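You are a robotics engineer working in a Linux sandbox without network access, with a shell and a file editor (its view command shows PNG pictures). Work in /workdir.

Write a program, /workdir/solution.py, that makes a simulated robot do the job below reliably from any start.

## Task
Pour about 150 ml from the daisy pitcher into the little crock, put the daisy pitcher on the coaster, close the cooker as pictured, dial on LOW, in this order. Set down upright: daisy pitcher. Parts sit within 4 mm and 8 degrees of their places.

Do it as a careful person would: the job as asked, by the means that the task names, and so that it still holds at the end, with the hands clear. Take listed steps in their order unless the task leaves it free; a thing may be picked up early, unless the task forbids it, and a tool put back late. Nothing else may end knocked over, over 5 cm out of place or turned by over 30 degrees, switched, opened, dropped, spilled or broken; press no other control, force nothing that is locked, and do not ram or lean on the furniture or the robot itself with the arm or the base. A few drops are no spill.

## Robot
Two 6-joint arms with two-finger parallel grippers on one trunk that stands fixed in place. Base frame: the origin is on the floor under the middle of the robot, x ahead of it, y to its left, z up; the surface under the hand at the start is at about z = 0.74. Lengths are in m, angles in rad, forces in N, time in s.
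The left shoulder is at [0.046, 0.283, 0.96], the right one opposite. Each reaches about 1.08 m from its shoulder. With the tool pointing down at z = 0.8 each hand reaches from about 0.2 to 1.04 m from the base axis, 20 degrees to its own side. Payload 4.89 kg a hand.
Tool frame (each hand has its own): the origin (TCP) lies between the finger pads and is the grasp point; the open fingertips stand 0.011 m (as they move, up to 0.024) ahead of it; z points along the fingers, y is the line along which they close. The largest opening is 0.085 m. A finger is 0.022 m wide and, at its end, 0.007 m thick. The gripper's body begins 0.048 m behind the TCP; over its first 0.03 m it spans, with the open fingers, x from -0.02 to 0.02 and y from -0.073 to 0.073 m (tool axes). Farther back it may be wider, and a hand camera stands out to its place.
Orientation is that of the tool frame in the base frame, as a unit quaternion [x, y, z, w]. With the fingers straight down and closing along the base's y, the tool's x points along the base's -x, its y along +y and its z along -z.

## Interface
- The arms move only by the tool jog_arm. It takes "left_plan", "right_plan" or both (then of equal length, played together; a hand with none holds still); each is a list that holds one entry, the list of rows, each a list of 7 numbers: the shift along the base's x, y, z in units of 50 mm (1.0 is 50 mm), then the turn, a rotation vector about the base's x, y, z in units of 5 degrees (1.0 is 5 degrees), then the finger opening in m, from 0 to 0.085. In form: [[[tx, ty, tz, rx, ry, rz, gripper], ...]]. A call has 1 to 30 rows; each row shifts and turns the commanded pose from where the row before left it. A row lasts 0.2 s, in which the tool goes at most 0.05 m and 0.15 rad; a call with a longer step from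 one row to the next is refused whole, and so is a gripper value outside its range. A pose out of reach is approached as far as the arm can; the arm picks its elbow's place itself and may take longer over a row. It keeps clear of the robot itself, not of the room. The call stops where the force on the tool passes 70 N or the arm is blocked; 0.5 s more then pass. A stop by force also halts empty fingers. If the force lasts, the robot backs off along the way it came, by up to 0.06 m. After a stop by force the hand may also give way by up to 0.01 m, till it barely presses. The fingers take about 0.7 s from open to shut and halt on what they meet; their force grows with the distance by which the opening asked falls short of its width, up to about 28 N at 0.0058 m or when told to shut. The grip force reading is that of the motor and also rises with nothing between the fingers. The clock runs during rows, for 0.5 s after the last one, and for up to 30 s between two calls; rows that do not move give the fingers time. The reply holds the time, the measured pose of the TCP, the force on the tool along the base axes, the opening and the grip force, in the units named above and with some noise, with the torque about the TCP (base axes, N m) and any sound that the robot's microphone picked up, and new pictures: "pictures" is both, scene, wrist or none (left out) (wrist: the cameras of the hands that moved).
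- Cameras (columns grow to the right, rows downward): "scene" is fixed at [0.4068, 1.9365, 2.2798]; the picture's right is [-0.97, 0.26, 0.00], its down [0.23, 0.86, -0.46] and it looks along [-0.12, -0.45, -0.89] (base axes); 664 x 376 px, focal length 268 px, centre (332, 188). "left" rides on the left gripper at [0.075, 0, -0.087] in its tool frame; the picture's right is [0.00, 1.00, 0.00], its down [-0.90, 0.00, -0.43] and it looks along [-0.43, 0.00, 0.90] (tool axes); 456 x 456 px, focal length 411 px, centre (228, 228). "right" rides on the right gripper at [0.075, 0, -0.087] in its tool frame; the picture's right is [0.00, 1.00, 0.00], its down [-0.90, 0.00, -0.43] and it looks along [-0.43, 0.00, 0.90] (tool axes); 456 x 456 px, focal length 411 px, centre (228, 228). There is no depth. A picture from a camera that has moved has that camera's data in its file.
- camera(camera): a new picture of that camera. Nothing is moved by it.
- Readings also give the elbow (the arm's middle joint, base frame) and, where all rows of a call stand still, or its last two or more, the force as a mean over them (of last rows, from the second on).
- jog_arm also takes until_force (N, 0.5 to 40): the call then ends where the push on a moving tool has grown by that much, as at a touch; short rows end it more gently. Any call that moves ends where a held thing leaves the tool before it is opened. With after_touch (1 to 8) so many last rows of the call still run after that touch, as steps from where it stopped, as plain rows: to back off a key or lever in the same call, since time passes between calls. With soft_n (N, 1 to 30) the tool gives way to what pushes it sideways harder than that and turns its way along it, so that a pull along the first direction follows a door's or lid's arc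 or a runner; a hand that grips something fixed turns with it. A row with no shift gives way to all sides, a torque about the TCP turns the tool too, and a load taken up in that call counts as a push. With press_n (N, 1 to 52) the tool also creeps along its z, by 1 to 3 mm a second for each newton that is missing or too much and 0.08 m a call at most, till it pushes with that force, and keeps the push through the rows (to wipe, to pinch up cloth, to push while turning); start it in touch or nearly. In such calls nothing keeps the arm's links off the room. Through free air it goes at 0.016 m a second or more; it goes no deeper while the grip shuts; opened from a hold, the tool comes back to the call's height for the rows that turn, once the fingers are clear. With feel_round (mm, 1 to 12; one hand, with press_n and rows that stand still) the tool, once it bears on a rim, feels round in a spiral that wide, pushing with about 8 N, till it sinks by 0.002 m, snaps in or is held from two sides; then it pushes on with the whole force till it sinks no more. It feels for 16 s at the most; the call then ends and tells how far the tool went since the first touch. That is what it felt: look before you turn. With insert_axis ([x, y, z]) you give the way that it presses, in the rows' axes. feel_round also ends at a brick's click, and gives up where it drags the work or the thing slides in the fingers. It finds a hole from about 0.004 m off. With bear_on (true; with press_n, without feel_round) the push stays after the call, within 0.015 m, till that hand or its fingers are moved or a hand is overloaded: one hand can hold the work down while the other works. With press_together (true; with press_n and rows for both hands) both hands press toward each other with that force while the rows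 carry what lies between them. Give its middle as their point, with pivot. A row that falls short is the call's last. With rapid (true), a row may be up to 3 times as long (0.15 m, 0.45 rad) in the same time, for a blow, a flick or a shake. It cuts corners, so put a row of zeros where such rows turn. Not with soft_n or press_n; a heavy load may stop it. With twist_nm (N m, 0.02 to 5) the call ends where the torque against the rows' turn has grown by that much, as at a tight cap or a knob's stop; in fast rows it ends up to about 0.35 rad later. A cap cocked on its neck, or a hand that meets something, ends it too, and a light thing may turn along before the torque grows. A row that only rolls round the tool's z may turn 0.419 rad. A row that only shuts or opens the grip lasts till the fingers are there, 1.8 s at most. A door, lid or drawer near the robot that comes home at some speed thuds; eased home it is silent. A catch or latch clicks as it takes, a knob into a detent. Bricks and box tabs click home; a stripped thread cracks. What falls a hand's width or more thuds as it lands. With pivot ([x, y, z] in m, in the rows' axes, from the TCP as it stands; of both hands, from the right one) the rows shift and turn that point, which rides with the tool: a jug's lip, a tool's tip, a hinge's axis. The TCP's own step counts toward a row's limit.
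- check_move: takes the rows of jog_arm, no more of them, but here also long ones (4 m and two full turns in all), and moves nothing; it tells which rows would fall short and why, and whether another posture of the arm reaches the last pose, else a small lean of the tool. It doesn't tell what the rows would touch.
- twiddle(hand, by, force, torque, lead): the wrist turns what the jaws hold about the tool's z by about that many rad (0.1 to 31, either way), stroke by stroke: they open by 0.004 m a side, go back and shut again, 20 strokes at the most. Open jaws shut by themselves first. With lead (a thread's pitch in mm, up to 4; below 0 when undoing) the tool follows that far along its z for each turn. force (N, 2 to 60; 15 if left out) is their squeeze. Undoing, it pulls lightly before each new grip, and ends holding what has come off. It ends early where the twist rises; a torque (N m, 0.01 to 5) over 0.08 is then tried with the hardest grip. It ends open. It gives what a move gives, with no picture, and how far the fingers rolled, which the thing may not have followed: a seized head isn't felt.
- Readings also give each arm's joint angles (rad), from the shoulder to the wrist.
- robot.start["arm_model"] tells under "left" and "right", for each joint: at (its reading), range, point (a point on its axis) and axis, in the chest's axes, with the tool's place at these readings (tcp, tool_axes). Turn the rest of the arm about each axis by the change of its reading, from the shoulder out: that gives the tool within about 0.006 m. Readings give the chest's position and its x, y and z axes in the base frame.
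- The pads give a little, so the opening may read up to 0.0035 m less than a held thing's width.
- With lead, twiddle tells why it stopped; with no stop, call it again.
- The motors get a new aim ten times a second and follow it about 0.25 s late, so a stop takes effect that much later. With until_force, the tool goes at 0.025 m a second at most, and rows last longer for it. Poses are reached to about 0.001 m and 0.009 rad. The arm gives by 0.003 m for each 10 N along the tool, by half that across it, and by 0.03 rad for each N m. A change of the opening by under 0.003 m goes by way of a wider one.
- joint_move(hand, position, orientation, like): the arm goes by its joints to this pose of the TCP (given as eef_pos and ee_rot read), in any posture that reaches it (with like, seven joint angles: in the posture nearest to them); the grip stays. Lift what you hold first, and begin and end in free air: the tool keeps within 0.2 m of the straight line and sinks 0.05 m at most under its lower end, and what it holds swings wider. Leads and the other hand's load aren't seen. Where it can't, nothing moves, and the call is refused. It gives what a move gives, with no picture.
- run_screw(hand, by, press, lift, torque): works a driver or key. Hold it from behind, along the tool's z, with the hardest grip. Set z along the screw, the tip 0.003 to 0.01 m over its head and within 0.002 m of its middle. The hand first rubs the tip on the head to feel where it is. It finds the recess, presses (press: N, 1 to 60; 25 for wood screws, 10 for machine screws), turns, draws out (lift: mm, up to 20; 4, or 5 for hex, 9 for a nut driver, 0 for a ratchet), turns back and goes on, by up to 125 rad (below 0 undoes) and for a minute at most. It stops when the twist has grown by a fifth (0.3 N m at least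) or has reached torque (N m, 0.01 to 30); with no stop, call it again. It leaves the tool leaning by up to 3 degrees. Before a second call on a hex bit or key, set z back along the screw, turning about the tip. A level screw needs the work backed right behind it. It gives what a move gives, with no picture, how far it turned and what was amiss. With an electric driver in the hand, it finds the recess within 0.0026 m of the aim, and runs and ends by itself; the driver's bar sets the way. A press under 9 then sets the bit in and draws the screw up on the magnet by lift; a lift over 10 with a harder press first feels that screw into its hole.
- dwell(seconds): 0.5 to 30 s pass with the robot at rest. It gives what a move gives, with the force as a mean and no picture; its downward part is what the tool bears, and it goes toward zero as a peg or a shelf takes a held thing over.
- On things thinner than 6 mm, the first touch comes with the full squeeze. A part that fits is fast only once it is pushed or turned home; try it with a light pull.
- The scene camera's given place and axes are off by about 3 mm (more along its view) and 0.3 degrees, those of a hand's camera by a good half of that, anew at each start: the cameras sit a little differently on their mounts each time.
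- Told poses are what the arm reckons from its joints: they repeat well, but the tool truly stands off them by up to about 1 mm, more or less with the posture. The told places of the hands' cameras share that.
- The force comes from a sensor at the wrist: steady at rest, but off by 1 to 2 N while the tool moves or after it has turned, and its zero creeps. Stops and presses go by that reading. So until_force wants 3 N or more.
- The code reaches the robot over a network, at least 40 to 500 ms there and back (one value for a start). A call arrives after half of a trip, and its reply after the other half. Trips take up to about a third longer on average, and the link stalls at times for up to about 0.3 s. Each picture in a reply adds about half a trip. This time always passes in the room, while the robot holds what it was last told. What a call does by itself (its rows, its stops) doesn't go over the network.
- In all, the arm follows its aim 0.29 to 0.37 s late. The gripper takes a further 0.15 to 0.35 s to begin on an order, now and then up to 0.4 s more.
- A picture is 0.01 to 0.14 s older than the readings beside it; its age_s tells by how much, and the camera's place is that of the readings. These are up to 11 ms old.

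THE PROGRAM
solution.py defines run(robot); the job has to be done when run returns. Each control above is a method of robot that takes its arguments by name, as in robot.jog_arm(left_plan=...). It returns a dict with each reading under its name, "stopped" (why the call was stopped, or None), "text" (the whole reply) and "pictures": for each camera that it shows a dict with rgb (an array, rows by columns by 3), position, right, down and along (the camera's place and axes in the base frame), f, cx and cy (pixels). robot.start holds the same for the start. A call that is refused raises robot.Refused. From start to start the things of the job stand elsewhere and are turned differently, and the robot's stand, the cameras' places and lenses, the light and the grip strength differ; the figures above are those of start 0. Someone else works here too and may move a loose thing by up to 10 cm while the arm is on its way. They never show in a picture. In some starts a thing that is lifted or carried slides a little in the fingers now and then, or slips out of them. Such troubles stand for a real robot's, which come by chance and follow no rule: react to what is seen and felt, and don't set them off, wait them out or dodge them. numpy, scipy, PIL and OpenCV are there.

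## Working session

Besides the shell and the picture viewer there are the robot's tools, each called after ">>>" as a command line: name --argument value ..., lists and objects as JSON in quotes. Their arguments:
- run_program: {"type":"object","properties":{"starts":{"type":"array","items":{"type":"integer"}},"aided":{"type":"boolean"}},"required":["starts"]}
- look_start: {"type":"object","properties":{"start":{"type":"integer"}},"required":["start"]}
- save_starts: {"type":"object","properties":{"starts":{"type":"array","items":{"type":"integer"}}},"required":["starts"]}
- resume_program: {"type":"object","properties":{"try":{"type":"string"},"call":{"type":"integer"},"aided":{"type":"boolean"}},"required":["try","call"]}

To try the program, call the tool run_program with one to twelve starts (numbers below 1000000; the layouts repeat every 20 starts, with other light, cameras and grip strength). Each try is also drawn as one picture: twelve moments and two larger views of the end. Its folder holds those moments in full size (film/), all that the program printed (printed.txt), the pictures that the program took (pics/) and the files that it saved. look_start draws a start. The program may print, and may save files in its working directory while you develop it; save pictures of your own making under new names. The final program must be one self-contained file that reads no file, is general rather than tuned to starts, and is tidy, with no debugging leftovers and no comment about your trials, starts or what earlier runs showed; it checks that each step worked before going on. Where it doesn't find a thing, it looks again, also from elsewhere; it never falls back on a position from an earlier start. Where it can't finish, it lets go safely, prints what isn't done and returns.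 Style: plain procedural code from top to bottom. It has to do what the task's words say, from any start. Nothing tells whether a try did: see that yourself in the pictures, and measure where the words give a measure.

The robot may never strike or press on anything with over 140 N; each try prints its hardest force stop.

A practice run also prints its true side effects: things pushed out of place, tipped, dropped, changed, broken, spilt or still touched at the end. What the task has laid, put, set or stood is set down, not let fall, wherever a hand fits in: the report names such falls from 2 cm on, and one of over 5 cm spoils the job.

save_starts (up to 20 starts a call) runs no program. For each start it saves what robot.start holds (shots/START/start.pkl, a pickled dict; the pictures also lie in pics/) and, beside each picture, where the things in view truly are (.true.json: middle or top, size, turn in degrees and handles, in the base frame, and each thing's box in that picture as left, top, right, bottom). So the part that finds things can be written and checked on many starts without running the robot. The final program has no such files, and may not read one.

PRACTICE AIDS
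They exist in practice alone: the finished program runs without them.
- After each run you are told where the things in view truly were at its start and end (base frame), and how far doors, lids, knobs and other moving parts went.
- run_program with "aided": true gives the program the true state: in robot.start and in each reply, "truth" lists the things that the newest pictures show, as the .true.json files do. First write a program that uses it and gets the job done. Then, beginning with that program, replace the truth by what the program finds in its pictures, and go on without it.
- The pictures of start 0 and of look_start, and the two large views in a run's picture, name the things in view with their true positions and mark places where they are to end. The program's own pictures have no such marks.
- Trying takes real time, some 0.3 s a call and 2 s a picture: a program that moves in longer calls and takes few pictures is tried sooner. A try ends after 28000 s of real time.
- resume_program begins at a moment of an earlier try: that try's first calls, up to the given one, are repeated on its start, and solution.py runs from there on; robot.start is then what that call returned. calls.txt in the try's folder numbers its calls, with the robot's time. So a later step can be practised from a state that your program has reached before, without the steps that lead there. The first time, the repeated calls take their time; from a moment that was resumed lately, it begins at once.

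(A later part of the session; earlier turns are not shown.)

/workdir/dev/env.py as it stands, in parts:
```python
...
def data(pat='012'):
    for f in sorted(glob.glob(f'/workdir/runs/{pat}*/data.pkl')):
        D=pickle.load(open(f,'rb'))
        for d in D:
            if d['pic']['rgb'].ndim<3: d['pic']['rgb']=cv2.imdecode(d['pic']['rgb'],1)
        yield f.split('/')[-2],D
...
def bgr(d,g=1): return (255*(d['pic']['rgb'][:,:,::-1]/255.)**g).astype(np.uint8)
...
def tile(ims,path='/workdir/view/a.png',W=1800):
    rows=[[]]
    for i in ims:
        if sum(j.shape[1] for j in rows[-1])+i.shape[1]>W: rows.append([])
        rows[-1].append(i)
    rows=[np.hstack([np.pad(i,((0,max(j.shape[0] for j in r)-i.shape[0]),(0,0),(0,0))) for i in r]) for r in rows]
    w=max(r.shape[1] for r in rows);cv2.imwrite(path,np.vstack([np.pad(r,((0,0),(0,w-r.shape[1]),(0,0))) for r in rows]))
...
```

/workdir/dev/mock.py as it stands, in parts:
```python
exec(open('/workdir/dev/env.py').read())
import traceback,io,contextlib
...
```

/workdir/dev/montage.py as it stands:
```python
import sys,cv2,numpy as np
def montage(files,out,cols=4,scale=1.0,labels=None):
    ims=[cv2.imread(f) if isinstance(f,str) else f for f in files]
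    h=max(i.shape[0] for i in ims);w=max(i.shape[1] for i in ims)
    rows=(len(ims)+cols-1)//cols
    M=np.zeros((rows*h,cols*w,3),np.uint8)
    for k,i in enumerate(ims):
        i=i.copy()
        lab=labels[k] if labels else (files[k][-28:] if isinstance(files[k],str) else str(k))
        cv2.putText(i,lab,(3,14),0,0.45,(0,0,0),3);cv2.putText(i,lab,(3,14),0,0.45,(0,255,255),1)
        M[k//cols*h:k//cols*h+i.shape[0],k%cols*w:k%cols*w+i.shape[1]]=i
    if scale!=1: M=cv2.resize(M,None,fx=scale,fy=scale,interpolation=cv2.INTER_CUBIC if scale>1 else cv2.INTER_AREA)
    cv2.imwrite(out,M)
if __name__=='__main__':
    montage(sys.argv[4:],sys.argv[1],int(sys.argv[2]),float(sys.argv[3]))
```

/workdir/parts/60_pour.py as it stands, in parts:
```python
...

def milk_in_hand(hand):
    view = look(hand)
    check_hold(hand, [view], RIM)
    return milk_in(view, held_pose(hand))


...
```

>>> run_program --starts '[60,61,62,65]' --aided true

```text
start 60: the program ran to its end; ended at 971 s after 314 calls; force stops 0; side effects: none; picture: runs/015_start60/film.png
truly, at the start (base frame, m): daisy pitcher middle [0.828, -0.072, 0.8], turned 155.0 degrees; little crock middle [0.718, 0.102, 0.811], turned -135.0 degrees; coaster top [0.799, 0.339, 0.746], turned 45.0 degrees; little slow cooker middle [0.698, 0.123, 0.788], turned -135.0 degrees; lid seal middle [0.561, -0.053, 0.764], turned -138.0 degrees; little cooker lid middle [0.437, 0.055, 0.775], turned -134.0 degrees; dial thermometer middle [0.694, -0.08, 0.755], turned 52.0 degrees; right lid clip middle [0.64, 0.024, 0.833], turned to 70.0 degrees (shut 0.0, open 70.0); little cooker dial middle [0.646, 0.175, 0.777], turned to 0.0 degrees (shut 0.0, open 180.0); left lid clip middle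 [0.796, 0.18, 0.833], turned to 70.0 degrees (shut 0.0, open 70.0)
truly, at the end (base frame, m): daisy pitcher middle [0.807, 0.32, 0.806], turned 105.0 degrees; little crock middle [0.718, 0.102, 0.811], turned -136.0 degrees; coaster top [0.799, 0.339, 0.746], turned 45.0 degrees; little slow cooker middle [0.698, 0.123, 0.788], turned -136.0 degrees; lid seal middle [0.717, 0.102, 0.852], turned -139.0 degrees; little cooker lid middle [0.717, 0.101, 0.871], turned -135.0 degrees; dial thermometer middle [0.716, 0.1, 0.85], turned 96.0 degrees; second light switch rocker middle [0.793, -0.6, 1.193], turned to 7.0 degrees (shut -7.0, open 7.0); light switch rocker middle [0.812, -0.581, 1.193], turned to 7.0 degrees (shut -7.0, open 7.0)
truly, parts that move: right lid clip turns from 0 (shut) to 70 (open) degrees: 70 at the start, -0 to 70 on the way, -0 at the end; little cooker dial turns from 0 (shut) to 180 (open) degrees: 0 at the start, 0 to 0 on the way, 0 at the end; left lid clip turns from 0 (shut) to 70 (open) degrees: 70 at the start, -0 to 70 on the way, 0 at the end; second light switch rocker turns from -7 (shut) to 7 (open) degrees: 7 at the start, 7 to 7 on the way, 7 at the end; light switch rocker turns from -7 (shut) to 7 (open) degrees: 7 at the start, 7 to 7 on the way, 7 at the end
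#177 Trouble: the thermometer isn't in the knob.
#203 Trouble: the thermometer is nowhere to be seen.
#240 Trouble: the thermometer is nowhere to be seen.
#276 Trouble: the thermometer is nowhere to be seen.
#312 Trouble: the thermometer is nowhere to be seen.
#314 Not done: stand the thermometer in the lid; turn the dial to LOW.

start 61: the program ran to its end; ended at 994 s after 310 calls; force stops 0; side effects: none; picture: runs/015_start61/film.png
truly, at the start (base frame, m): daisy pitcher middle [0.836, -0.079, 0.8], turned -128.0 degrees; little crock middle [0.647, -0.11, 0.811], turned -135.0 degrees; coaster top [0.728, 0.127, 0.746], turned 45.0 degrees; little slow cooker middle [0.627, -0.09, 0.788], turned -135.0 degrees; lid seal middle [0.462, -0.316, 0.764], turned -135.0 degrees; little cooker lid middle [0.352, -0.18, 0.775], turned -145.0 degrees; dial thermometer middle [0.554, -0.424, 0.755], turned -123.0 degrees; right lid clip middle [0.569, -0.188, 0.833], turned to 70.0 degrees (shut 0.0, open 70.0); drying board middle [0.438, -0.291, 0.767], turned -135.0 degrees; little cooker dial middle [0.575, -0.038, 0.777], turned to 0.0 degrees (shut 0.0, open 180.0); slow cooker leaflet middle [0.824, -0.465, 0.873], turned -150.0 degrees; left lid clip middle [0.725, -0.032, 0.833], turned to 70.0 degrees (shut 0.0, open 70.0)
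truly, at the end (base frame, m): daisy pitcher middle [0.732, 0.15, 0.806], turned -98.0 degrees; little crock middle [0.647, -0.111, 0.811], turned -136.0 degrees; coaster top [0.728, 0.127, 0.746], turned 45.0 degrees; little slow cooker middle [0.627, -0.09, 0.788], turned -136.0 degrees; lid seal middle [0.647, -0.111, 0.852], turned -134.0 degrees; little cooker lid middle [0.645, -0.112, 0.871], turned -146.0 degrees; dial thermometer middle [0.645, -0.113, 0.85], turned 126.0 degrees
truly, parts that move: right lid clip turns from 0 (shut) to 70 (open) degrees: 70 at the start, -0 to 70 on the way, -0 at the end; little cooker dial turns from 0 (shut) to 180 (open) degrees: 0 at the start, 0 to 0 on the way, 0 at the end; left lid clip turns from 0 (shut) to 70 (open) degrees: 70 at the start, -0 to 70 on the way, -0 at the end
#42 Trouble: the level in the pitcher can't be seen.
#172 Trouble: the thermometer isn't in the knob.
#202 Trouble: the thermometer is nowhere to be seen.
#232 Trouble: the thermometer is nowhere to be seen.
#268 Trouble: the thermometer is nowhere to be seen.
#308 Trouble: the thermometer is nowhere to be seen.
#310 Not done: stand the thermometer in the lid; turn the dial to LOW.

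start 62: the program ran to its end; ended at 390 s after 164 calls; force stops 0; side effects: none; picture: runs/015_start62/film.png
truly, at the start (base frame, m): daisy pitcher middle [0.609, 0.324, 0.8], turned 95.0 degrees; little crock middle [0.485, 0.38, 0.811], turned -90.0 degrees; coaster top [0.439, 0.637, 0.746], turned 44.0 degrees; little slow cooker middle [0.457, 0.38, 0.788], turned -90.0 degrees; lid seal middle [0.5, 0.129, 0.764], turned -100.0 degrees; little cooker lid middle [0.323, 0.129, 0.775], turned -95.0 degrees; dial thermometer middle [0.66, 0.183, 0.751], turned -147.0 degrees; left lid clip middle [0.485, 0.49, 0.833], turned to 70.0 degrees (shut 0.0, open 70.0); right lid clip middle [0.485, 0.27, 0.833], turned to 70.0 degrees (shut 0.0, open 70.0); drying board middle [0.465, 0.134, 0.767], turned -100.0 degrees; coaster middle [0.439, 0.637, 0.743], turned -136.0 degrees
truly, at the end (base frame, m): daisy pitcher middle [0.609, 0.295, 0.8], turned 93.0 degrees; little crock middle [0.485, 0.38, 0.811], turned -90.0 degrees; coaster top [0.439, 0.637, 0.746], turned 44.0 degrees; little slow cooker middle [0.457, 0.38, 0.788], turned -90.0 degrees
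truly, parts that move: left lid clip turns from 0 (shut) to 70 (open) degrees: 70 at the start, 70 to 70 on the way, 70 at the end; right lid clip turns from 0 (shut) to 70 (open) degrees: 70 at the start, 70 to 70 on the way, 70 at the end; little cooker dial turns from 0 (shut) to 180 (open) degrees: 0 at the start, 0 to 0 on the way, 0 at the end
#43 Trouble: the level in the pitcher can't be seen.
#69 Trouble: the level in the pitcher can't be seen.
#93 Trouble: the level in the pitcher can't be seen.
#124 Trouble: the level in the pitcher can't be seen.
#151 Trouble: the level in the pitcher can't be seen.
#164 Not done: pour 150 ml into the crock; put the pitcher on the coaster; lay the seal on the crock; put the lid on; shut the clips; stand the thermometer in the lid; turn the dial to LOW.

start 65: the program ran to its end; ended at 484 s after 170 calls; force stops 0; side effects: none; picture: runs/015_start65/film.png
truly, at the start (base frame, m): daisy pitcher middle [0.81, 0.103, 0.8], turned 64.0 degrees; little crock middle [0.682, -0.004, 0.811], turned -135.0 degrees; coaster top [0.764, 0.233, 0.746], turned 45.0 degrees; little slow cooker middle [0.662, 0.016, 0.788], turned -135.0 degrees; lid seal middle [0.527, -0.192, 0.764], turned -133.0 degrees; little cooker lid middle [0.428, -0.021, 0.774], turned 156.0 degrees; dial thermometer middle [0.755, -0.172, 0.75], turned 171.0 degrees; right lid clip middle [0.604, -0.082, 0.833], turned to 70.0 degrees (shut 0.0, open 70.0); drying board middle [0.501, -0.168, 0.767], turned -133.0 degrees; little cooker dial middle [0.61, 0.068, 0.777], turned to 0.0 degrees (shut 0.0, open 180.0); left lid clip middle [0.76, 0.074, 0.833], turned to 70.0 degrees (shut 0.0, open 70.0)
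truly, at the end (base frame, m): daisy pitcher middle [0.762, 0.208, 0.806], turned 85.0 degrees; little crock middle [0.682, -0.004, 0.811], turned -135.0 degrees; coaster top [0.764, 0.233, 0.746], turned 45.0 degrees; little slow cooker middle [0.662, 0.016, 0.788], turned -136.0 degrees; lid seal middle [0.682, -0.004, 0.852], turned -133.0 degrees; little cooker lid middle [0.68, -0.004, 0.871], turned 155.0 degrees; dial thermometer middle [0.679, -0.004, 0.85], turned 84.0 degrees
truly, parts that move: right lid clip turns from 0 (shut) to 70 (open) degrees: 70 at the start, -0 to 70 on the way, 0 at the end; little cooker dial turns from 0 (shut) to 180 (open) degrees: 0 at the start, 0 to 90.5 on the way, 90.5 at the end; left lid clip turns from 0 (shut) to 70 (open) degrees: 70 at the start, -0 to 70 on the way, 0 at the end
#170 The job is done.
```

```bash
cd /workdir; grep -v '^  \.' runs/015_start65/log.txt | cut -c1-170
```

```text
#0 0 sight cooker 0.51 [ 0.6809 -0.006   0.852 ] err [-1.1 -2. ] tilt 0.0/0 (0.6s)
#2 6 sight cooker 0.90 [ 0.6821 -0.0043  0.852 ] err [ 0.1 -0.3] tilt 0.0/0 (0.6s)
#10 28 find_leaflet [ 0.8705 -0.2652  0.74  ] 137 sup 0.90 true {'centre': [0.936, -0.333, 0.873], 'yaw': -133.0} (2.2s)
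#10 28 sight pitcher 0.39 [ 0.7906 -0.3311  0.8588] err [ -26.7 -450.    -1.2] tilt 0.0/0 (0.6s)
#10 28 sight pitcher 0.27 [0.5792 0.0363 0.8577] err [-222.2  -82.    -2.3] tilt 0.0/0 (0.6s)
#10 28 sight pitcher 0.94 [0.8171 0.1171 0.8608] err [-0.5 -1.7  0.8] tilt 0.0/0 (0.6s)
#12 37 sight pitcher 0.96 [0.818  0.1187 0.8588] err [ 0.3  0.  -1.2] tilt 0.0/0 (0.7s)
#12 37 sight coaster 0.30 [ 0.4503 -0.0233  0.746 ] err [-313.7 -256.3] tilt 0.0/0 (0.5s)
#12 37 sight coaster 0.30 [0.5342 0.2721 0.746 ] err [-229.8   39.1] tilt 0.0/0 (0.5s)
#12 37 sight coaster 0.84 [0.7632 0.2315 0.746 ] err [-0.8 -1.5] tilt 0.0/0 (0.5s)
#14 42 sight coaster 0.90 [0.7647 0.2335 0.746 ] err [0.7 0.5] tilt 0.0/0 (0.6s)
#14 42 sight seal 0.86 [ 0.5291 -0.1916  0.7642] err [ 2.1  0.4 -3.8] tilt 0.0/0 (2.0s)
#16 50 sight seal 0.92 [ 0.5264 -0.1922  0.7673] err [-0.6 -0.2 -0.7] tilt 0.0/0 (1.9s)
#16 50 find_board [ 0.6335 -0.2311  0.795 ] 137 (0.1s)
#16 50 sight lid 0.38 [ 0.6795 -0.0134  0.9054] err [254.1   5.4 106.7] tilt 7.8/10 (2.1s)
#16 50 sight lid 0.88 [ 0.4291 -0.0179  0.7884] err [  1.2  -0.3 -10.4] tilt 7.8/10 (2.2s)
#18 60 sight lid 0.91 [ 0.4272 -0.0171  0.7984] err [-0.5 -0.1 -0.3] tilt 9.4/10 (2.4s)
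#18 60 sight thermometer 0.84 [ 0.7638 -0.1211  0.76  ] err [ 1.2 -1.   2.6](old) tilt 8.0/82 (1.1s)
#20 68 sight thermometer 0.71 [ 0.7627 -0.1223  0.76  ] err [ 0.2 -2.2  2.6] tilt 8.0/82 (1.1s)
#22 72 sight pitcher 0.96 [0.8179 0.1187 0.8583] err [ 0.3 -0.  -1.7] tilt 0.0/0 (0.8s)
#22 72 plan_pouring_grip left z[ 0.4695  0.     -0.8829] (0.6s)
#26 92 confirm pitcher True sup 0.94 d[-0.3  0.2  0. ] err [-0.1  0.2 -1.7] tilt 0.0/0 (0.1s)
#35 118 confirm cooker True sup 0.59 d[-0.6  0.4  0. ] err [-0.5  0.1] tilt 0.0/0 (0.1s)
#39 128 check_hold pitcher sup [0.72] d[ 0.2  0.  -0.5] r[-0.1  3.1 -0.1] err [ 0.7  2.6 -2.1] tilt 3.0/0 (0.2s)
#39 128 milk_in 183 (0.0s)
#42 133 check_hold pitcher sup [0.69] d[-0.2  0.1 -0.1] r[-0.3  0.5  1. ] err [ 0.5  2.8 -3.5] tilt 33.5/37 (0.2s)
#45 147 tip_pitcher ('left', np.float64(83.70824666339365), 34.074815875489875, 80.55078478980566) (0.4s)
#46 148 check_hold pitcher sup [0.73] d[ 0.2 -0.   0.1] r[-0.  -0.5  0.1] err [ 0.   2.5 -1.9] tilt 0.4/4 (0.3s)
#46 148 milk_in 16 (0.0s)
#50 160 confirm coaster True sup 0.82 d[-1.7 -2.8  0. ] err [-0.9 -2.2] tilt 0.0/0 (0.0s)
#54 170 check_hold pitcher sup [0.72] d[-0.1  0.  -0.1] r[-0.   1.1  0.2] err [-0.2  4.4 -2. ] tilt 1.1/3 (0.2s)
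#56 174 lower short 0.8 (0.0s)
#57 174 MOVED daisy pitcher [-1. -5. -3.] since #56 [0.762 0.208 0.806] 85.0 0
#59 178 confirm pitcher True sup 0.80 d[-0.3 -8.6  0. ] err [ 0.8 -0.   0.8] tilt 0.0/0 (0.1s)
#61 183 sight seal 0.92 [ 0.5263 -0.1922  0.7674] err [-0.7 -0.2 -0.6] tilt 0.0/0 (2.1s)
#65 197 confirm seal True sup 0.87 d[-0.4 -0.4  0. ] err [-1.1 -0.6 -0.6] tilt 0.0/0 (0.1s)
#73 214 confirm cooker True sup 0.71 d[-0.5  1.1  0. ] err [-0.4  0.8] tilt 0.0/0 (0.1s)
#74 216 check_hold seal sup [0.59, 0.57] d[ 0.7 -0.1 -0.5] r[ 0.1 -0.3 -0.3] err [-0.6 -0.1 -0.1] tilt 0.3/0 (0.7s)
#76 220 lower short 2.1 (0.0s)
#77 220 MOVED lid seal [ 0. -1. -3.] since #76 [ 0.682 -0.004  0.852] -133.0 0
#80 228 sight seal 0.86 [ 0.682  -0.0048  0.855 ] err [-0.  -0.8 -1. ] tilt 0.0/0 (2.6s)
#80 228 confirm cooker True sup 0.91 d[ 0.3 -0.3  0. ] err [ 0.4 -0.6] tilt 0.0/0 (0.1s)
#82 235 sight lid 0.85 [ 0.4283 -0.0166  0.7977] err [ 0.6  0.3 -1. ] tilt 9.5/10 (2.9s)
#86 252 confirm lid True sup 0.84 d[-0.5  0.1  0. ] err [ 0.   0.3 -1. ] tilt 9.5/10 (0.1s)
#93 268 confirm cooker True sup 0.76 d[-0.4  2.1  0. ] err [-0.   1.5] tilt 0.0/0 (0.1s)
#94 269 check_hold lid sup [0.54, 0.24] d[ 1.8 -0.2 -1.5] r[ 0.1 -0.9 -0.1] err [-0.  -0.9  1.3] tilt 0.9/1 (0.6s)
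#97 274 lower short 1.6 (0.0s)
#101 283 sight lid 0.98 [ 0.6827 -0.0045  0.8967] err [-0.3 -0.5  0.7] tilt 0.0/0 (2.7s)
#101 283 confirm cooker True sup 0.89 d[-0.2  0.6  0. ] err [0.2 0.1] tilt 0.0/0 (0.1s)
#103 288 sight lid 0.98 [ 0.6826 -0.0045  0.8968] err [-0.4 -0.5  0.8] tilt 0.0/0 (2.1s)
#103 288 best_of 0.0 0.89 (0.0s)
#103 288 best_of 70.0 0.90 (0.0s)
#103 288 best_of 70.0 0.89 (0.0s)
#103 288 confirm cooker True sup 0.89 d[-0.  -0.1  0. ] err [0.1 0. ] tilt 0.0/0 (0.0s)
#110 308 MOVED right lid clip [20. 20. 18.] since #109 [ 0.624 -0.062  0.851] None 
#114 319 sight lid 0.95 [ 0.6817 -0.005   0.897 ] err [-0.3 -1.   1. ] tilt 0.0/0 (2.4s)
#114 319 best_of 0.0 0.89 (0.0s)
#114 319 best_of 1 0.89 (0.0s)
#114 319 best_of 70.0 0.89 (0.0s)
#114 319 confirm cooker True sup 0.89 d[-0.  0.  0.] err [-0.8 -0.4] tilt 0.0/0 (0.1s)
#122 342 MOVED left lid clip [-20. -20.  19.] since #121 [0.74  0.053 0.852] None 
#126 354 sight lid 0.92 [ 0.6829 -0.0043  0.8952] err [ 0.9 -0.3 -0.8] tilt 0.0/0 (2.1s)
#126 354 best_of 0.0 0.91 (0.0s)
#126 354 best_of 0 0.88 (0.0s)
#126 354 best_of -1 0.91 (0.0s)
#126 354 confirm cooker True sup 0.90 d[-0.1  0.1  0. ] err [0.4 0.3] tilt 0.0/0 (0.0s)
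#128 360 sight thermometer 0.77 [ 0.7633 -0.1213  0.76  ] err [ 0.7 -1.2  2.6] tilt 8.0/82 (1.0s)
#130 364 locate_thermometer [ 0.7634 -0.1204  0.7549] err [ 0.8 -0.4 -2. ] tilt 7.5/82 (2.2s)
#130 364 plan_head_grip right z[ 0.2167  0.0001 -0.9762] (0.1s)
#130 364 plan_head_grip right z[ 0.2167  0.0001 -0.9762] (0.1s)
#135 383 confirm thermometer True sup 0.75 d[-1.4 -0.   0. ] err [-0.7 -0.5 -2. ] tilt 7.5/82 (0.0s)
#144 405 confirm lid True sup 0.57 d[ 0.  -1.3  0. ] err [ 0.9 -1.6 -0.8] tilt 0.0/0 (0.1s)
#145 406 check_hold thermometer sup [0.64, 0.45] d[2.6 0.2 3.1] r[-0.   1.7 -0.6] err [ 2.2 -1.  -2.5] tilt 88.2/1 (0.2s)
#150 417 lower short -1.3 (0.0s)
#154 425 thermometer_is_home True (0.2s)
#161 454 best_of 2.0 0.62 (0.0s)
#169 478 best_of 90.0 0.87 (0.0s)
#170 484 PRINT The job is done.
```

View /workdir/runs/015_start65/film.png

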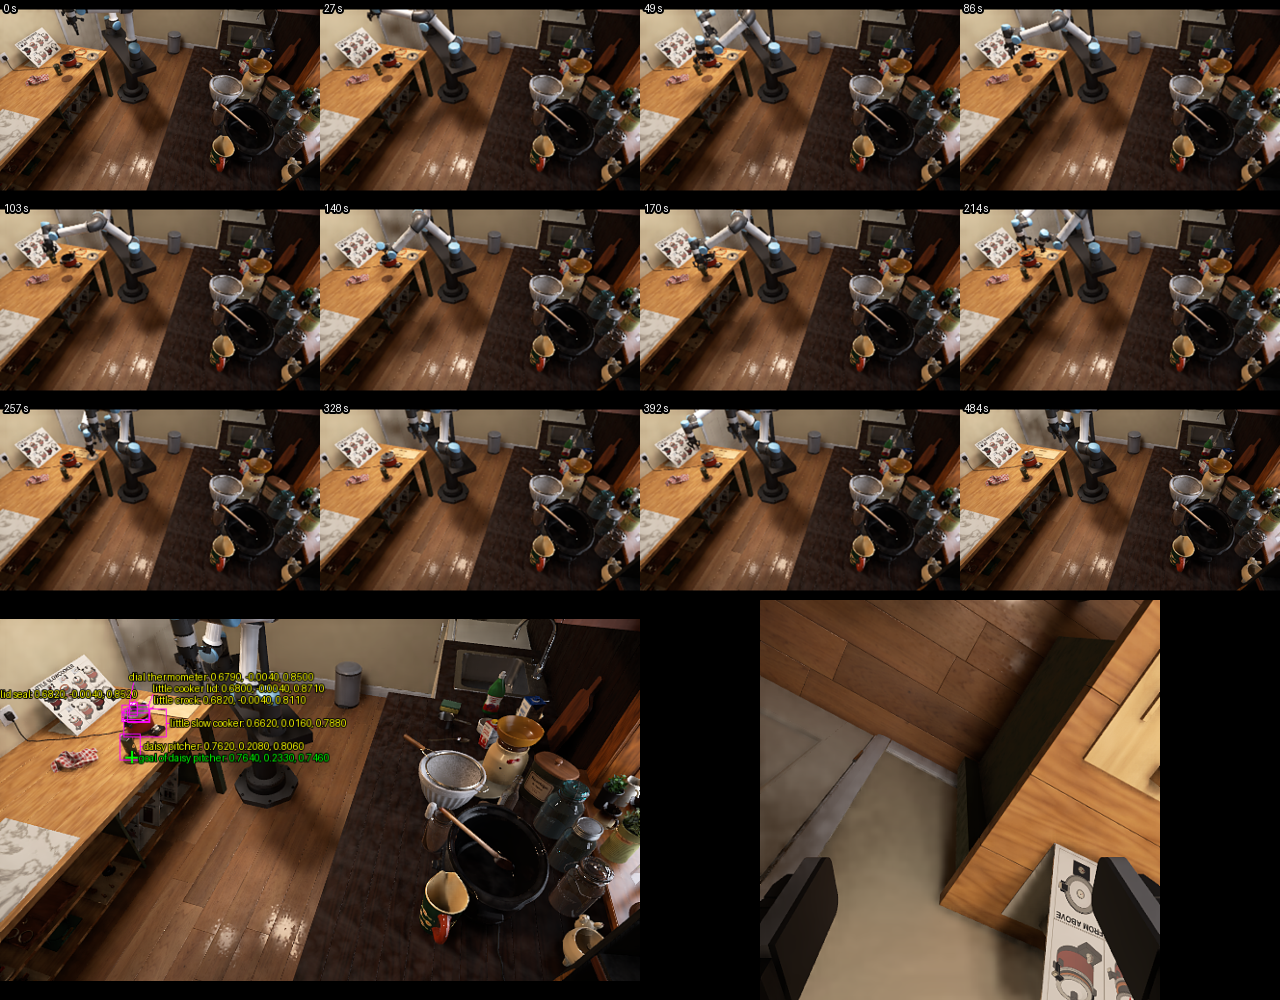

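```bash
cd /workdir && for s in 60 61 62; do echo == $s; grep -v '^  \.' runs/015_start$s/log.txt | grep -E 'check_hold pitcher|milk_in|tip_pitcher|MOVED|confirm pitcher|PRINT' | cut -c1-150 | head -24; done; cat > /tmp/v.py <<'E'
exec(open('/workdir/dev/env.py').read())
ims=[]
for n,D in data('015'):
    k=0
    for d in D:
        if 'milk_in_hand' in d['label'] and k<3:
            k+=1
            im=bgr(d,.8).copy();cv2.putText(im,n[-2:]+' #%d'%d['n'],(5,15),0,.5,(0,255,0),1);ims.append(im)
tile(ims,W=1830)
E
python3 /tmp/v.py
```

```text
== 60
#26 91 confirm pitcher True sup 0.89 d[-1.   1.2  0. ] err [-0.7  1.1 -1.4] tilt 0.0/0 (0.1s)
#33 108 check_hold pitcher sup [0.62] d[ 0.3  0.2 -2. ] r[ 0.4 -0.3 -0.3] err [-0.4  1.   1.1] tilt 0.3/0 (0.2s)
#46 139 confirm pitcher True sup 0.93 d[-0.1 -1.3  0. ] err [-0.4 -1.1  0.2] tilt 0.0/0 (0.1s)
#58 174 check_hold pitcher sup [0.72] d[ 0.5  0.1 -0.1] r[ 0.6  1.7 -0.2] err [ 0.3  0.5 -1. ] tilt 1.7/0 (0.2s)
#58 174 milk_in 181 (0.0s)
#61 179 check_hold pitcher sup [0.72] d[-2.   0.5 -0.7] r[ 2.1  2.9 -0.7] err [-0.3  0.6 -2.1] tilt 31.7/34 (0.2s)
#64 193 tip_pitcher ('left', np.float64(104.4975314875617), 35.00283627710443, 80.95975375717754) (0.4s)
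#65 194 check_hold pitcher sup [0.71] d[-0.1 -0.   0. ] r[0.1 0.  0.1] err [-1.2  1.6 -0.9] tilt 0.4/2 (0.2s)
#65 194 milk_in -0 (0.0s)
#73 217 check_hold pitcher sup [0.71] d[ 0.  0. -0.] r[ 0.2 -0.2 -0. ] err [-0.6  1.4 -1.1] tilt 0.2/2 (0.2s)
#77 222 MOVED daisy pitcher [ 2. -1. -2.] since #76 [0.807 0.32  0.806] 105.0 0
#79 226 confirm pitcher True sup 0.88 d[ 2.7 -2.8  0. ] err [-0.1 -0.5  0.5] tilt 0.2/0 (0.1s)
#96 271 MOVED lid seal [ 0.  0. -7.] since #95 [0.718 0.102 0.852] -138.0 0
#109 307 MOVED dial thermometer [2. 2. 0.] since #108 [ 0.696 -0.078  0.755] 52.0 87
#131 380 MOVED right lid clip [19. 20. 18.] since #130 [0.659 0.044 0.851] None 
#142 408 MOVED left lid clip [-7. -8. 13.] since #141 [0.789 0.172 0.846] None 
#146 416 MOVED left lid clip [-13. -12.   5.] since #145 [0.776 0.16  0.851] None 
#177 503 PRINT Trouble: the thermometer isn't in the knob.
#203 572 PRINT Trouble: the thermometer is nowhere to be seen.
#240 692 PRINT Trouble: the thermometer is nowhere to be seen.
#276 818 PRINT Trouble: the thermometer is nowhere to be seen.
#312 962 PRINT Trouble: the thermometer is nowhere to be seen.
#314 971 PRINT Not done: stand the thermometer in the lid; turn the dial to LOW.
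== 61
#25 88 confirm pitcher True sup 0.90 d[ 0.3 -0.3  0. ] err [ 1.1 -0.1 -0.5] tilt 0.0/0 (0.1s)
#35 116 check_hold pitcher sup [0.74] d[ 0.3 -0.2 -0.6] r[-0.4  0.6  0.2] err [ 0.3 -0.2  0.6] tilt 0.6/1 (0.2s)
#35 116 milk_in 181 (0.0s)
#38 121 check_hold pitcher sup [0.68] d[-0. -0.  0.] r[-0.   0.2  0.1] err [ 1.  -0.  -0.3] tilt 35.0/36 (0.2s)
#41 136 tip_pitcher ('left', np.float64(-108.33174075266243), 35.00283627710443, 80.95975375717754) (0.4s)
#42 137 check_hold pitcher sup [0.77] d[1.9 0.4 1.3] r[  1.1 -13.5   1.2] err [ 0.9 10.8  5.3] tilt 13.5/1 (0.3s)
#42 137 PRINT Trouble: the level in the pitcher can't be seen.
#46 146 check_hold pitcher sup [0.78] d[-0. -0. -0.] r[-0.   0.4 -0. ] err [ 4.7 10.7  2.3] tilt 0.2/12 (0.3s)
#49 150 MOVED daisy pitcher [ -6. -12.  -1.] since #48 [ 0.826 -0.103  0.8  ] -118.0 0
#54 161 confirm pitcher True sup 0.94 d[-0.1 -0.1  0. ] err [ 0.4  0.5 -0.5] tilt 0.0/0 (0.1s)
#64 191 check_hold pitcher sup [0.65] d[ 0.1 -0.3 -0.7] r[-0.3  0.9 -0.5] err [-0.4 -0.5  0.5] tilt 0.8/0 (0.2s)
#64 191 milk_in 31 (0.0s)
#72 214 check_hold pitcher sup [0.73] d[-0.  -0.2 -0.3] r[-0.6  2.  -0.8] err [-0.1 -2.2 -0.4] tilt 2.1/1 (0.3s)
#75 218 MOVED daisy pitcher [ 0.  3. -2.] since #74 [0.732 0.15  0.806] -98.0 0
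#77 223 confirm pitcher True sup 0.90 d[0.1 5.9 0. ] err [-0.1 -0.1  1.3] tilt 0.5/0 (0.1s)
#127 364 MOVED right lid clip [19. 20. 18.] since #126 [ 0.588 -0.168  0.851] None 
#139 400 MOVED left lid clip [-21. -21.  20.] since #138 [ 0.704 -0.054  0.853] None 
#168 484 MOVED little cooker lid [-2. -2.  0.] since #167 [ 0.645 -0.112  0.871] -146.0 0
#172 500 PRINT Trouble: the thermometer isn't in the knob.
#202 599 PRINT Trouble: the thermometer is nowhere to be seen.
#232 701 PRINT Trouble: the thermometer is nowhere to be seen.
#268 829 PRINT Trouble: the thermometer is nowhere to be seen.
#308 986 PRINT Trouble: the thermometer is nowhere to be seen.
#310 994 PRINT Not done: stand the thermometer in the lid; turn the dial to LOW.
== 62
#24 74 confirm pitcher True sup 0.91 d[-0.2 -0.3  0. ] err [-0.4 -1.1 -0.6] tilt 0.0/0 (0.1s)
#36 107 check_hold pitcher sup [0.68] d[ 0.4  0.  -0.1] r[-0.4  0.9  0.2] err [-0.9  0.5 -0.5] tilt 0.6/1 (0.2s)
#36 107 milk_in 182 (0.0s)
#39 112 check_hold pitcher sup [0.7] d[-0.1 -0.  -0.1] r[-0.5  1.   0.3] err [-1.3 -0.  -1.2] tilt 33.3/35 (0.2s)
#42 126 tip_pitcher ('left', np.float64(114.9623228568082), 34.54323211701129, 80.75437096571272) (0.4s)
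#43 127 check_hold pitcher sup [0.72] d[ 0.  -0.1  0.2] r[-0.3 -1.4 -0.6] err [ 0.3  0.3 -0.8] tilt 1.5/2 (0.2s)
#43 127 PRINT Trouble: the level in the pitcher can't be seen.
#47 133 check_hold pitcher sup [0.78] d[ 0.1 -0.  -0. ] r[-0.3  0.1  0.2] err [-0.1  0.4 -0.3] tilt 0.3/1 (0.3s)
#56 148 confirm pitcher True sup 0.91 d[ 0.4 -0.   0. ] err [-0.2 -0.4 -0.7] tilt 0.0/0 (0.1s)
#69 181 check_hold pitcher sup [0.68] d[ 0.3 -0.1 -0.4] r[-0.6  1.5  0.2] err [-0.4  0.4 -0.9] tilt 1.5/0 (0.2s)
#69 181 PRINT Trouble: the level in the pitcher can't be seen.
#73 187 check_hold pitcher sup [0.74] d[ 0.1 -0.  -0. ] r[-0.3  0.3 -0.1] err [-1.   0.6 -0.5] tilt 0.5/2 (0.2s)
#76 191 MOVED daisy pitcher [ 1. -2. -2.] since #75 [0.608 0.318 0.8  ] 95.0 0
#81 201 confirm pitcher True sup 0.91 d[ 0.1 -0.1  0. ] err [-0.8 -0.6 -1. ] tilt 0.0/0 (0.1s)
#93 234 check_hold pitcher sup [0.67] d[-0.4 -0.2 -0.8] r[-0.5  1.7  0.1] err [-1.2  0.4 -1. ] tilt 1.7/1 (0.3s)
#93 234 PRINT Trouble: the level in the pitcher can't be seen.
#97 240 check_hold pitcher sup [0.73] d[ 0. -0. -0.] r[-0.4  0.1 -0. ] err [-0.3  1.2 -1.1] tilt 0.4/2 (0.3s)
#105 254 confirm pitcher True sup 0.94 d[ 0.2 -0.1  0. ] err [-0.7 -0.2 -0.7] tilt 0.0/0 (0.1s)
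#118 291 check_hold pitcher sup [0.68] d[ 0.1  0.2 -0.4] r[0.2 2.7 0.1] err [-1.5  1.9 -0.9] tilt 2.9/0 (0.2s)
#118 291 milk_in 45 (0.0s)
#121 297 check_hold pitcher sup [0.7] d[-0.   0.1 -0.6] r[-0.3  2.1  0.3] err [-1.   1.4 -3.7] tilt 61.7/67 (0.2s)
#123 307 tip_pitcher ('left', np.float64(114.97020809013817), 63.7123689640631, 80.75437096571272) (0.3s)
#124 308 check_hold pitcher sup [0.66] d[-0.  -0.1  0.6] r[ 0.1 -0.2 -0.5] err [-1.5  3.4 -1.4] tilt 0.2/5 (0.2s)
#124 308 PRINT Trouble: the level in the pitcher can't be seen.
```

View /workdir/view/a.png

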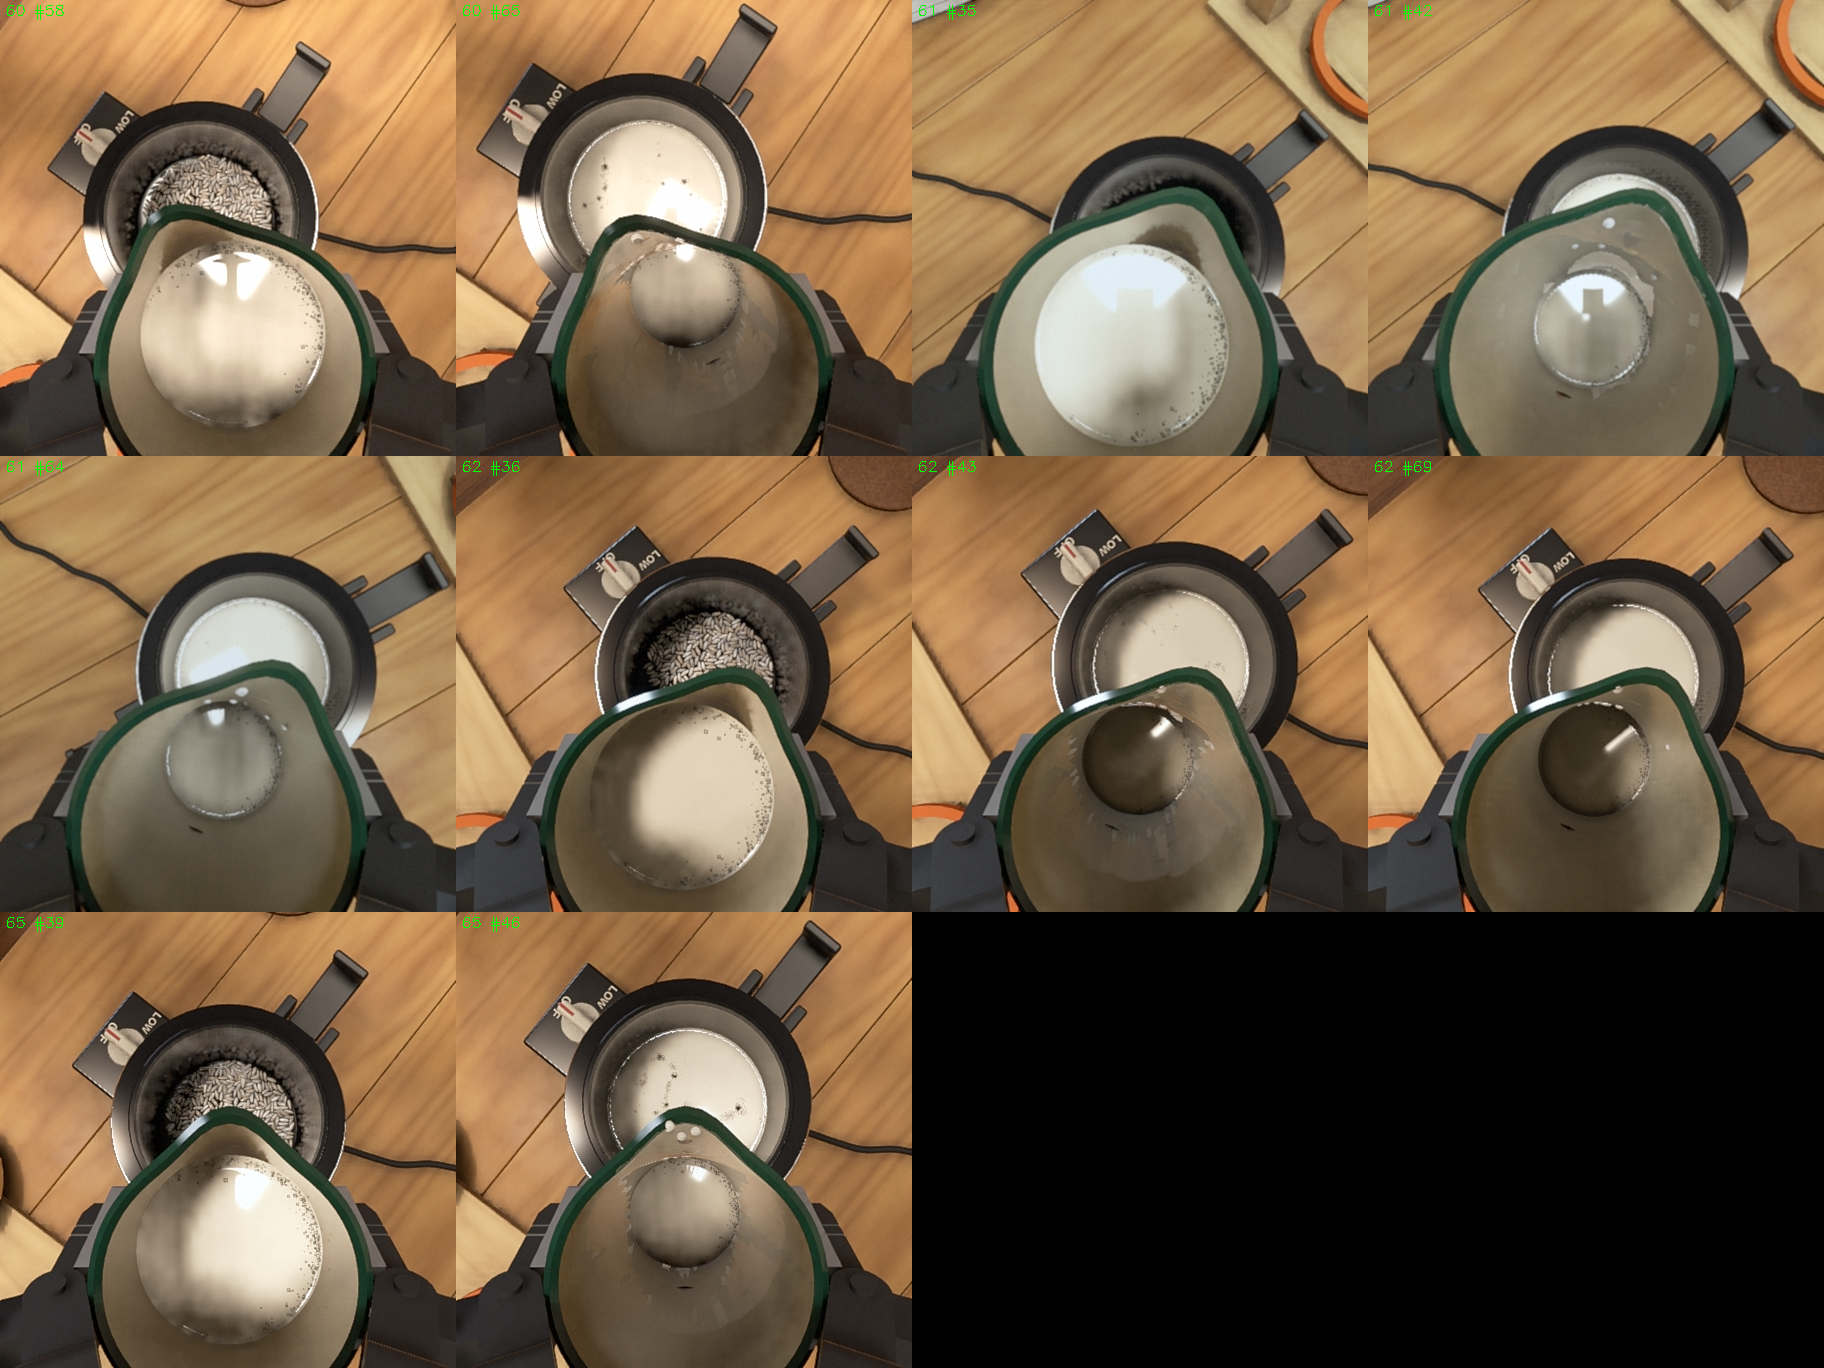

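```bash
cd /workdir && for s in 60 61; do echo == $s; grep -v '^  \.' runs/015_start$s/log.txt | grep -E 'check_hold [slt]|lower|confirm [clts]|home|locate' | cut -c1-150 ; done; sed -n '/^  \.9[3-7] /p' runs/015_start60/log.txt | cut -c1-200;  sed -n '/^  \.1\(6[2-9]\|70\) /p' runs/015_start61/log.txt | cut -c1-200; cat > /tmp/v.py <<'E'
exec(open('/workdir/dev/env.py').read())
ims=[]
for n,D in data('015'):
    k=0
    for i,d in enumerate(D):
        if 'is_home' in d['label'] and k<1:
            k+=1
            for e in D[i-2:i+1]:
                im=bgr(e,.8).copy();cv2.putText(im,n[-2:]+' #%d'%e['n'],(5,15),0,.5,(0,255,0),1);ims.append(im)
tile(ims,W=1400)
E
python3 /tmp/v.py
```

```text
== 60
#38 114 lower short 1.2 (0.0s)
#54 164 confirm cooker True sup 0.65 d[-0.   0.2  0. ] err [-1.2  1.2] tilt 0.0/0 (0.1s)
#69 206 confirm coaster True sup 0.84 d[-2.9 -0.6  0. ] err [-1.9 -0.3] tilt 0.0/0 (0.0s)
#76 222 lower short 0.5 (0.0s)
#85 248 confirm seal True sup 0.80 d[-0.8  0.7  0. ] err [-0.6 -0.2 -1.5] tilt 0.0/0 (0.1s)
#92 266 confirm cooker True sup 0.67 d[ 0.6 -0.3  0. ] err [-0.6  0.7] tilt 0.0/0 (0.1s)
#93 267 check_hold seal sup [0.56, 0.6] d[-0.7 -0.3  1. ] r[ 3.2 -1.1 -0.3] err [-0.1  0.5 -3.2] tilt 3.5/0 (0.6s)
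#95 271 lower short 4.8 (0.0s)
#99 280 confirm cooker True sup 0.90 d[0.2 0.3 0. ] err [-1.   1.4] tilt 0.0/0 (0.0s)
#105 301 confirm lid True sup 0.79 d[ 1.2 -0.7  0. ] err [ 0.2 -0.2  1. ] tilt 0.0/0 (0.1s)
#113 329 confirm cooker True sup 0.80 d[-1.3  0.4  0. ] err [-2.3  1.8] tilt 0.0/0 (0.1s)
#114 330 check_hold lid sup [0.58, 0.39] d[ 1.7 -0.   1.1] r[-0.1 -3.   0.1] err [ 0.2 -0.6  0.1] tilt 3.1/1 (0.6s)
#116 334 lower short -0.2 (0.0s)
#120 342 confirm cooker True sup 0.77 d[ 0.2 -2.1  0. ] err [-0.8 -0.7] tilt 0.0/0 (0.1s)
#122 346 confirm cooker True sup 0.80 d[0.6 0.5 0. ] err [-0.1 -0.1] tilt 0.0/0 (0.0s)
#135 390 confirm cooker True sup 0.87 d[-0.4 -0.4  0. ] err [-0.5 -0.4] tilt 0.0/0 (0.0s)
#150 426 confirm cooker True sup 0.88 d[-0.1  0.5  0. ] err [-0.6  0. ] tilt 0.0/0 (0.0s)
#154 436 locate_thermometer [ 0.7377 -0.1095  0.7564] err [-0.4  0.8  0.6] tilt 0.9/87 (2.2s)
#159 455 confirm thermometer True sup 0.70 d[-0.   1.6  0. ] err [-0.1  2.8  0.6] tilt 0.9/87 (0.0s)
#168 477 confirm lid True sup 0.66 d[ 0.6 -1.9  0. ] err [ 0.3 -1.9 -0.1] tilt 0.0/0 (0.1s)
#169 478 check_hold thermometer sup [0.57, 0.56] d[-0.3 -0.2  2. ] r[ 0.5 -1.6 -1. ] err [ 2.4  2.  -0.7] tilt 91.6/2 (0.2s)
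#171 486 lower short 0.1 (0.0s)
#177 503 thermometer_is_home False (0.3s)
#179 505 thermometer_is_home False (0.2s)
== 61
#32 108 confirm cooker True sup 0.59 d[ 0.1 -1.9  0. ] err [ 0.2 -1.4] tilt 0.0/0 (0.1s)
#48 150 lower short 3.9 (0.0s)
#61 182 confirm cooker True sup 0.72 d[-0.  -2.4  0. ] err [ 0.  -1.9] tilt 0.0/0 (0.1s)
#68 203 confirm coaster True sup 0.85 d[-2.  -1.5  0. ] err [-1.1 -1.6] tilt 0.0/0 (0.1s)
#74 218 lower short 1.4 (0.0s)
#83 244 confirm seal True sup 0.87 d[-0.3 -0.6  0. ] err [ 0.2 -0.6 -1. ] tilt 0.0/0 (0.1s)
#90 263 confirm cooker True sup 0.69 d[-0.4  0.9  0. ] err [-0.4  1.4] tilt 0.0/0 (0.1s)
#91 264 check_hold seal sup [0.57, 0.57] d[ 1.  -0.1 -1.4] r[-0.  -0.7 -0.1] err [-0.8  0.4 -0.2] tilt 0.8/0 (0.5s)
#93 269 lower short 2.7 (0.0s)
#97 278 confirm cooker True sup 0.90 d[-0.  -0.1  0. ] err [0.  0.4] tilt 0.0/0 (0.1s)
#103 301 confirm lid True sup 0.91 d[0.5 0.3 0. ] err [ 0.   0.7 -0.1] tilt 0.0/0 (0.1s)
#110 321 confirm cooker True sup 0.77 d[-1.  1.  0.] err [-1.   1.5] tilt 0.0/0 (0.0s)
#111 322 check_hold lid sup [0.64, 0.26] d[ 0.6  0.  -1.5] r[ 0.1 -1.7  0.6] err [ 0.6 -0.1  0.7] tilt 1.9/0 (0.5s)
#113 327 lower short 0.6 (0.0s)
#117 336 confirm cooker True sup 0.88 d[ 0.3 -0.4  0. ] err [0.3 0.1] tilt 0.0/0 (0.0s)
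#119 340 confirm cooker True sup 0.88 d[-0.2  0.1  0. ] err [0.2 0.3] tilt 0.0/0 (0.0s)
#131 376 confirm cooker True sup 0.90 d[-0.6 -0.5  0. ] err [-0.1 -1.1] tilt 0.0/0 (0.0s)
#143 412 confirm cooker True sup 0.90 d[-0.1 -0.   0. ] err [-0.6 -0.7] tilt 0.0/0 (0.0s)
#148 429 locate_thermometer [ 0.5128 -0.3955  0.7675] err [ 1.4 -0.6  0.5] tilt 13.1/76 (2.2s)
#154 453 confirm thermometer True sup 0.65 d[ 0.1 -0.5  0. ] err [ 1.4 -1.3  0.5] tilt 13.1/76 (0.0s)
#164 480 confirm lid True sup 0.68 d[ 0.7 -1.1  0. ] err [ 0.9 -1.5  0.6] tilt 0.0/0 (0.1s)
#165 481 check_hold thermometer sup [0.64, 0.56] d[-3.2  0.2  0.8] r[ 0.5 -2.1 -0.7] err [3.7 1.5 1.1] tilt 91.9/1 (0.2s)
#168 490 lower short 1.5 (0.0s)
#172 500 thermometer_is_home False (0.3s)
#174 503 thermometer_is_home False (0.3s)
  .93 267.2 r1 [0.7279, 0.0396, 0.9198] F[-0.6, -0.3, -0.6] w0.0096 20 fit_seal>fit_part>lay_on_crock 
  .94 269.0 r2 [0.7276, 0.0393, 0.8862] F[-0.4, -0.7, -0.8] w0.0096 20 fit_seal>fit_part>lay_on_crock>lower 
  .95 271.1 r15 [0.728, 0.0391, 0.877] F[-0.5, -0.1, 0.3] w0.0096 20 fit_seal>fit_part>lay_on_crock>lower ['stopped in row 8 (right hand): the force on the tool changed by as much as was asked; the co
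  .96 272.9 r4 [0.728, 0.0391, 0.877] F[-0.3, 0.4, -0.5] w0.0295 0 fit_seal>fit_part>lay_on_crock>release>set_grip 
  .97 274.2 r3 [0.7291, 0.0366, 0.9361] F[0.0, 0.0, -0.9] w0.0295 0 fit_seal>fit_part>lay_on_crock>release 
  .162 472.7 r1 [0.6379, -0.1155, 1.0416] F[0.8, -1.9, -1.9] w0.0337 33 fit_thermometer>travel 
  .163 478.5 l23 [0.6088, 0.0085, 1.0192] F[1.9, -1.2, -12.0] w0.0848 0 fit_thermometer>look_at>travel 
  .164 479.6 l1 [0.6088, 0.0086, 1.0192] F[2.0, -1.0, -11.7] w0.0848 0 fit_thermometer>look_at 
  .165 480.9 r1 [0.6378, -0.1154, 1.0416] F[1.3, -2.0, -2.7] w0.0337 33 fit_thermometer 
  .166 482.4 r1 [0.6362, -0.1179, 1.0282] F[1.2, -2.2, -2.4] w0.0337 33 fit_thermometer>lower 
  .167 483.6 r1 [0.6358, -0.1188, 1.0279] F[0.7, -2.1, -2.1] w0.0337 32 fit_thermometer>lower>settle 
  .168 490.2 r30 [0.636, -0.1176, 0.9125] F[1.2, 1.6, 0.4] w0.0337 33 fit_thermometer>lower ['stopped in row 29 (right hand): the force on the tool changed by as much as was asked; the commanded pose 
  .169 492.6 r4 [0.6357, -0.1187, 0.9128] F[0.4, -0.6, -0.1] w0.0553 0 fit_thermometer>release>set_grip 
  .170 494.2 r3 [0.604, -0.1351, 0.9474] F[0.3, 0.1, -0.8] w0.0553 0 fit_thermometer>release 
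```

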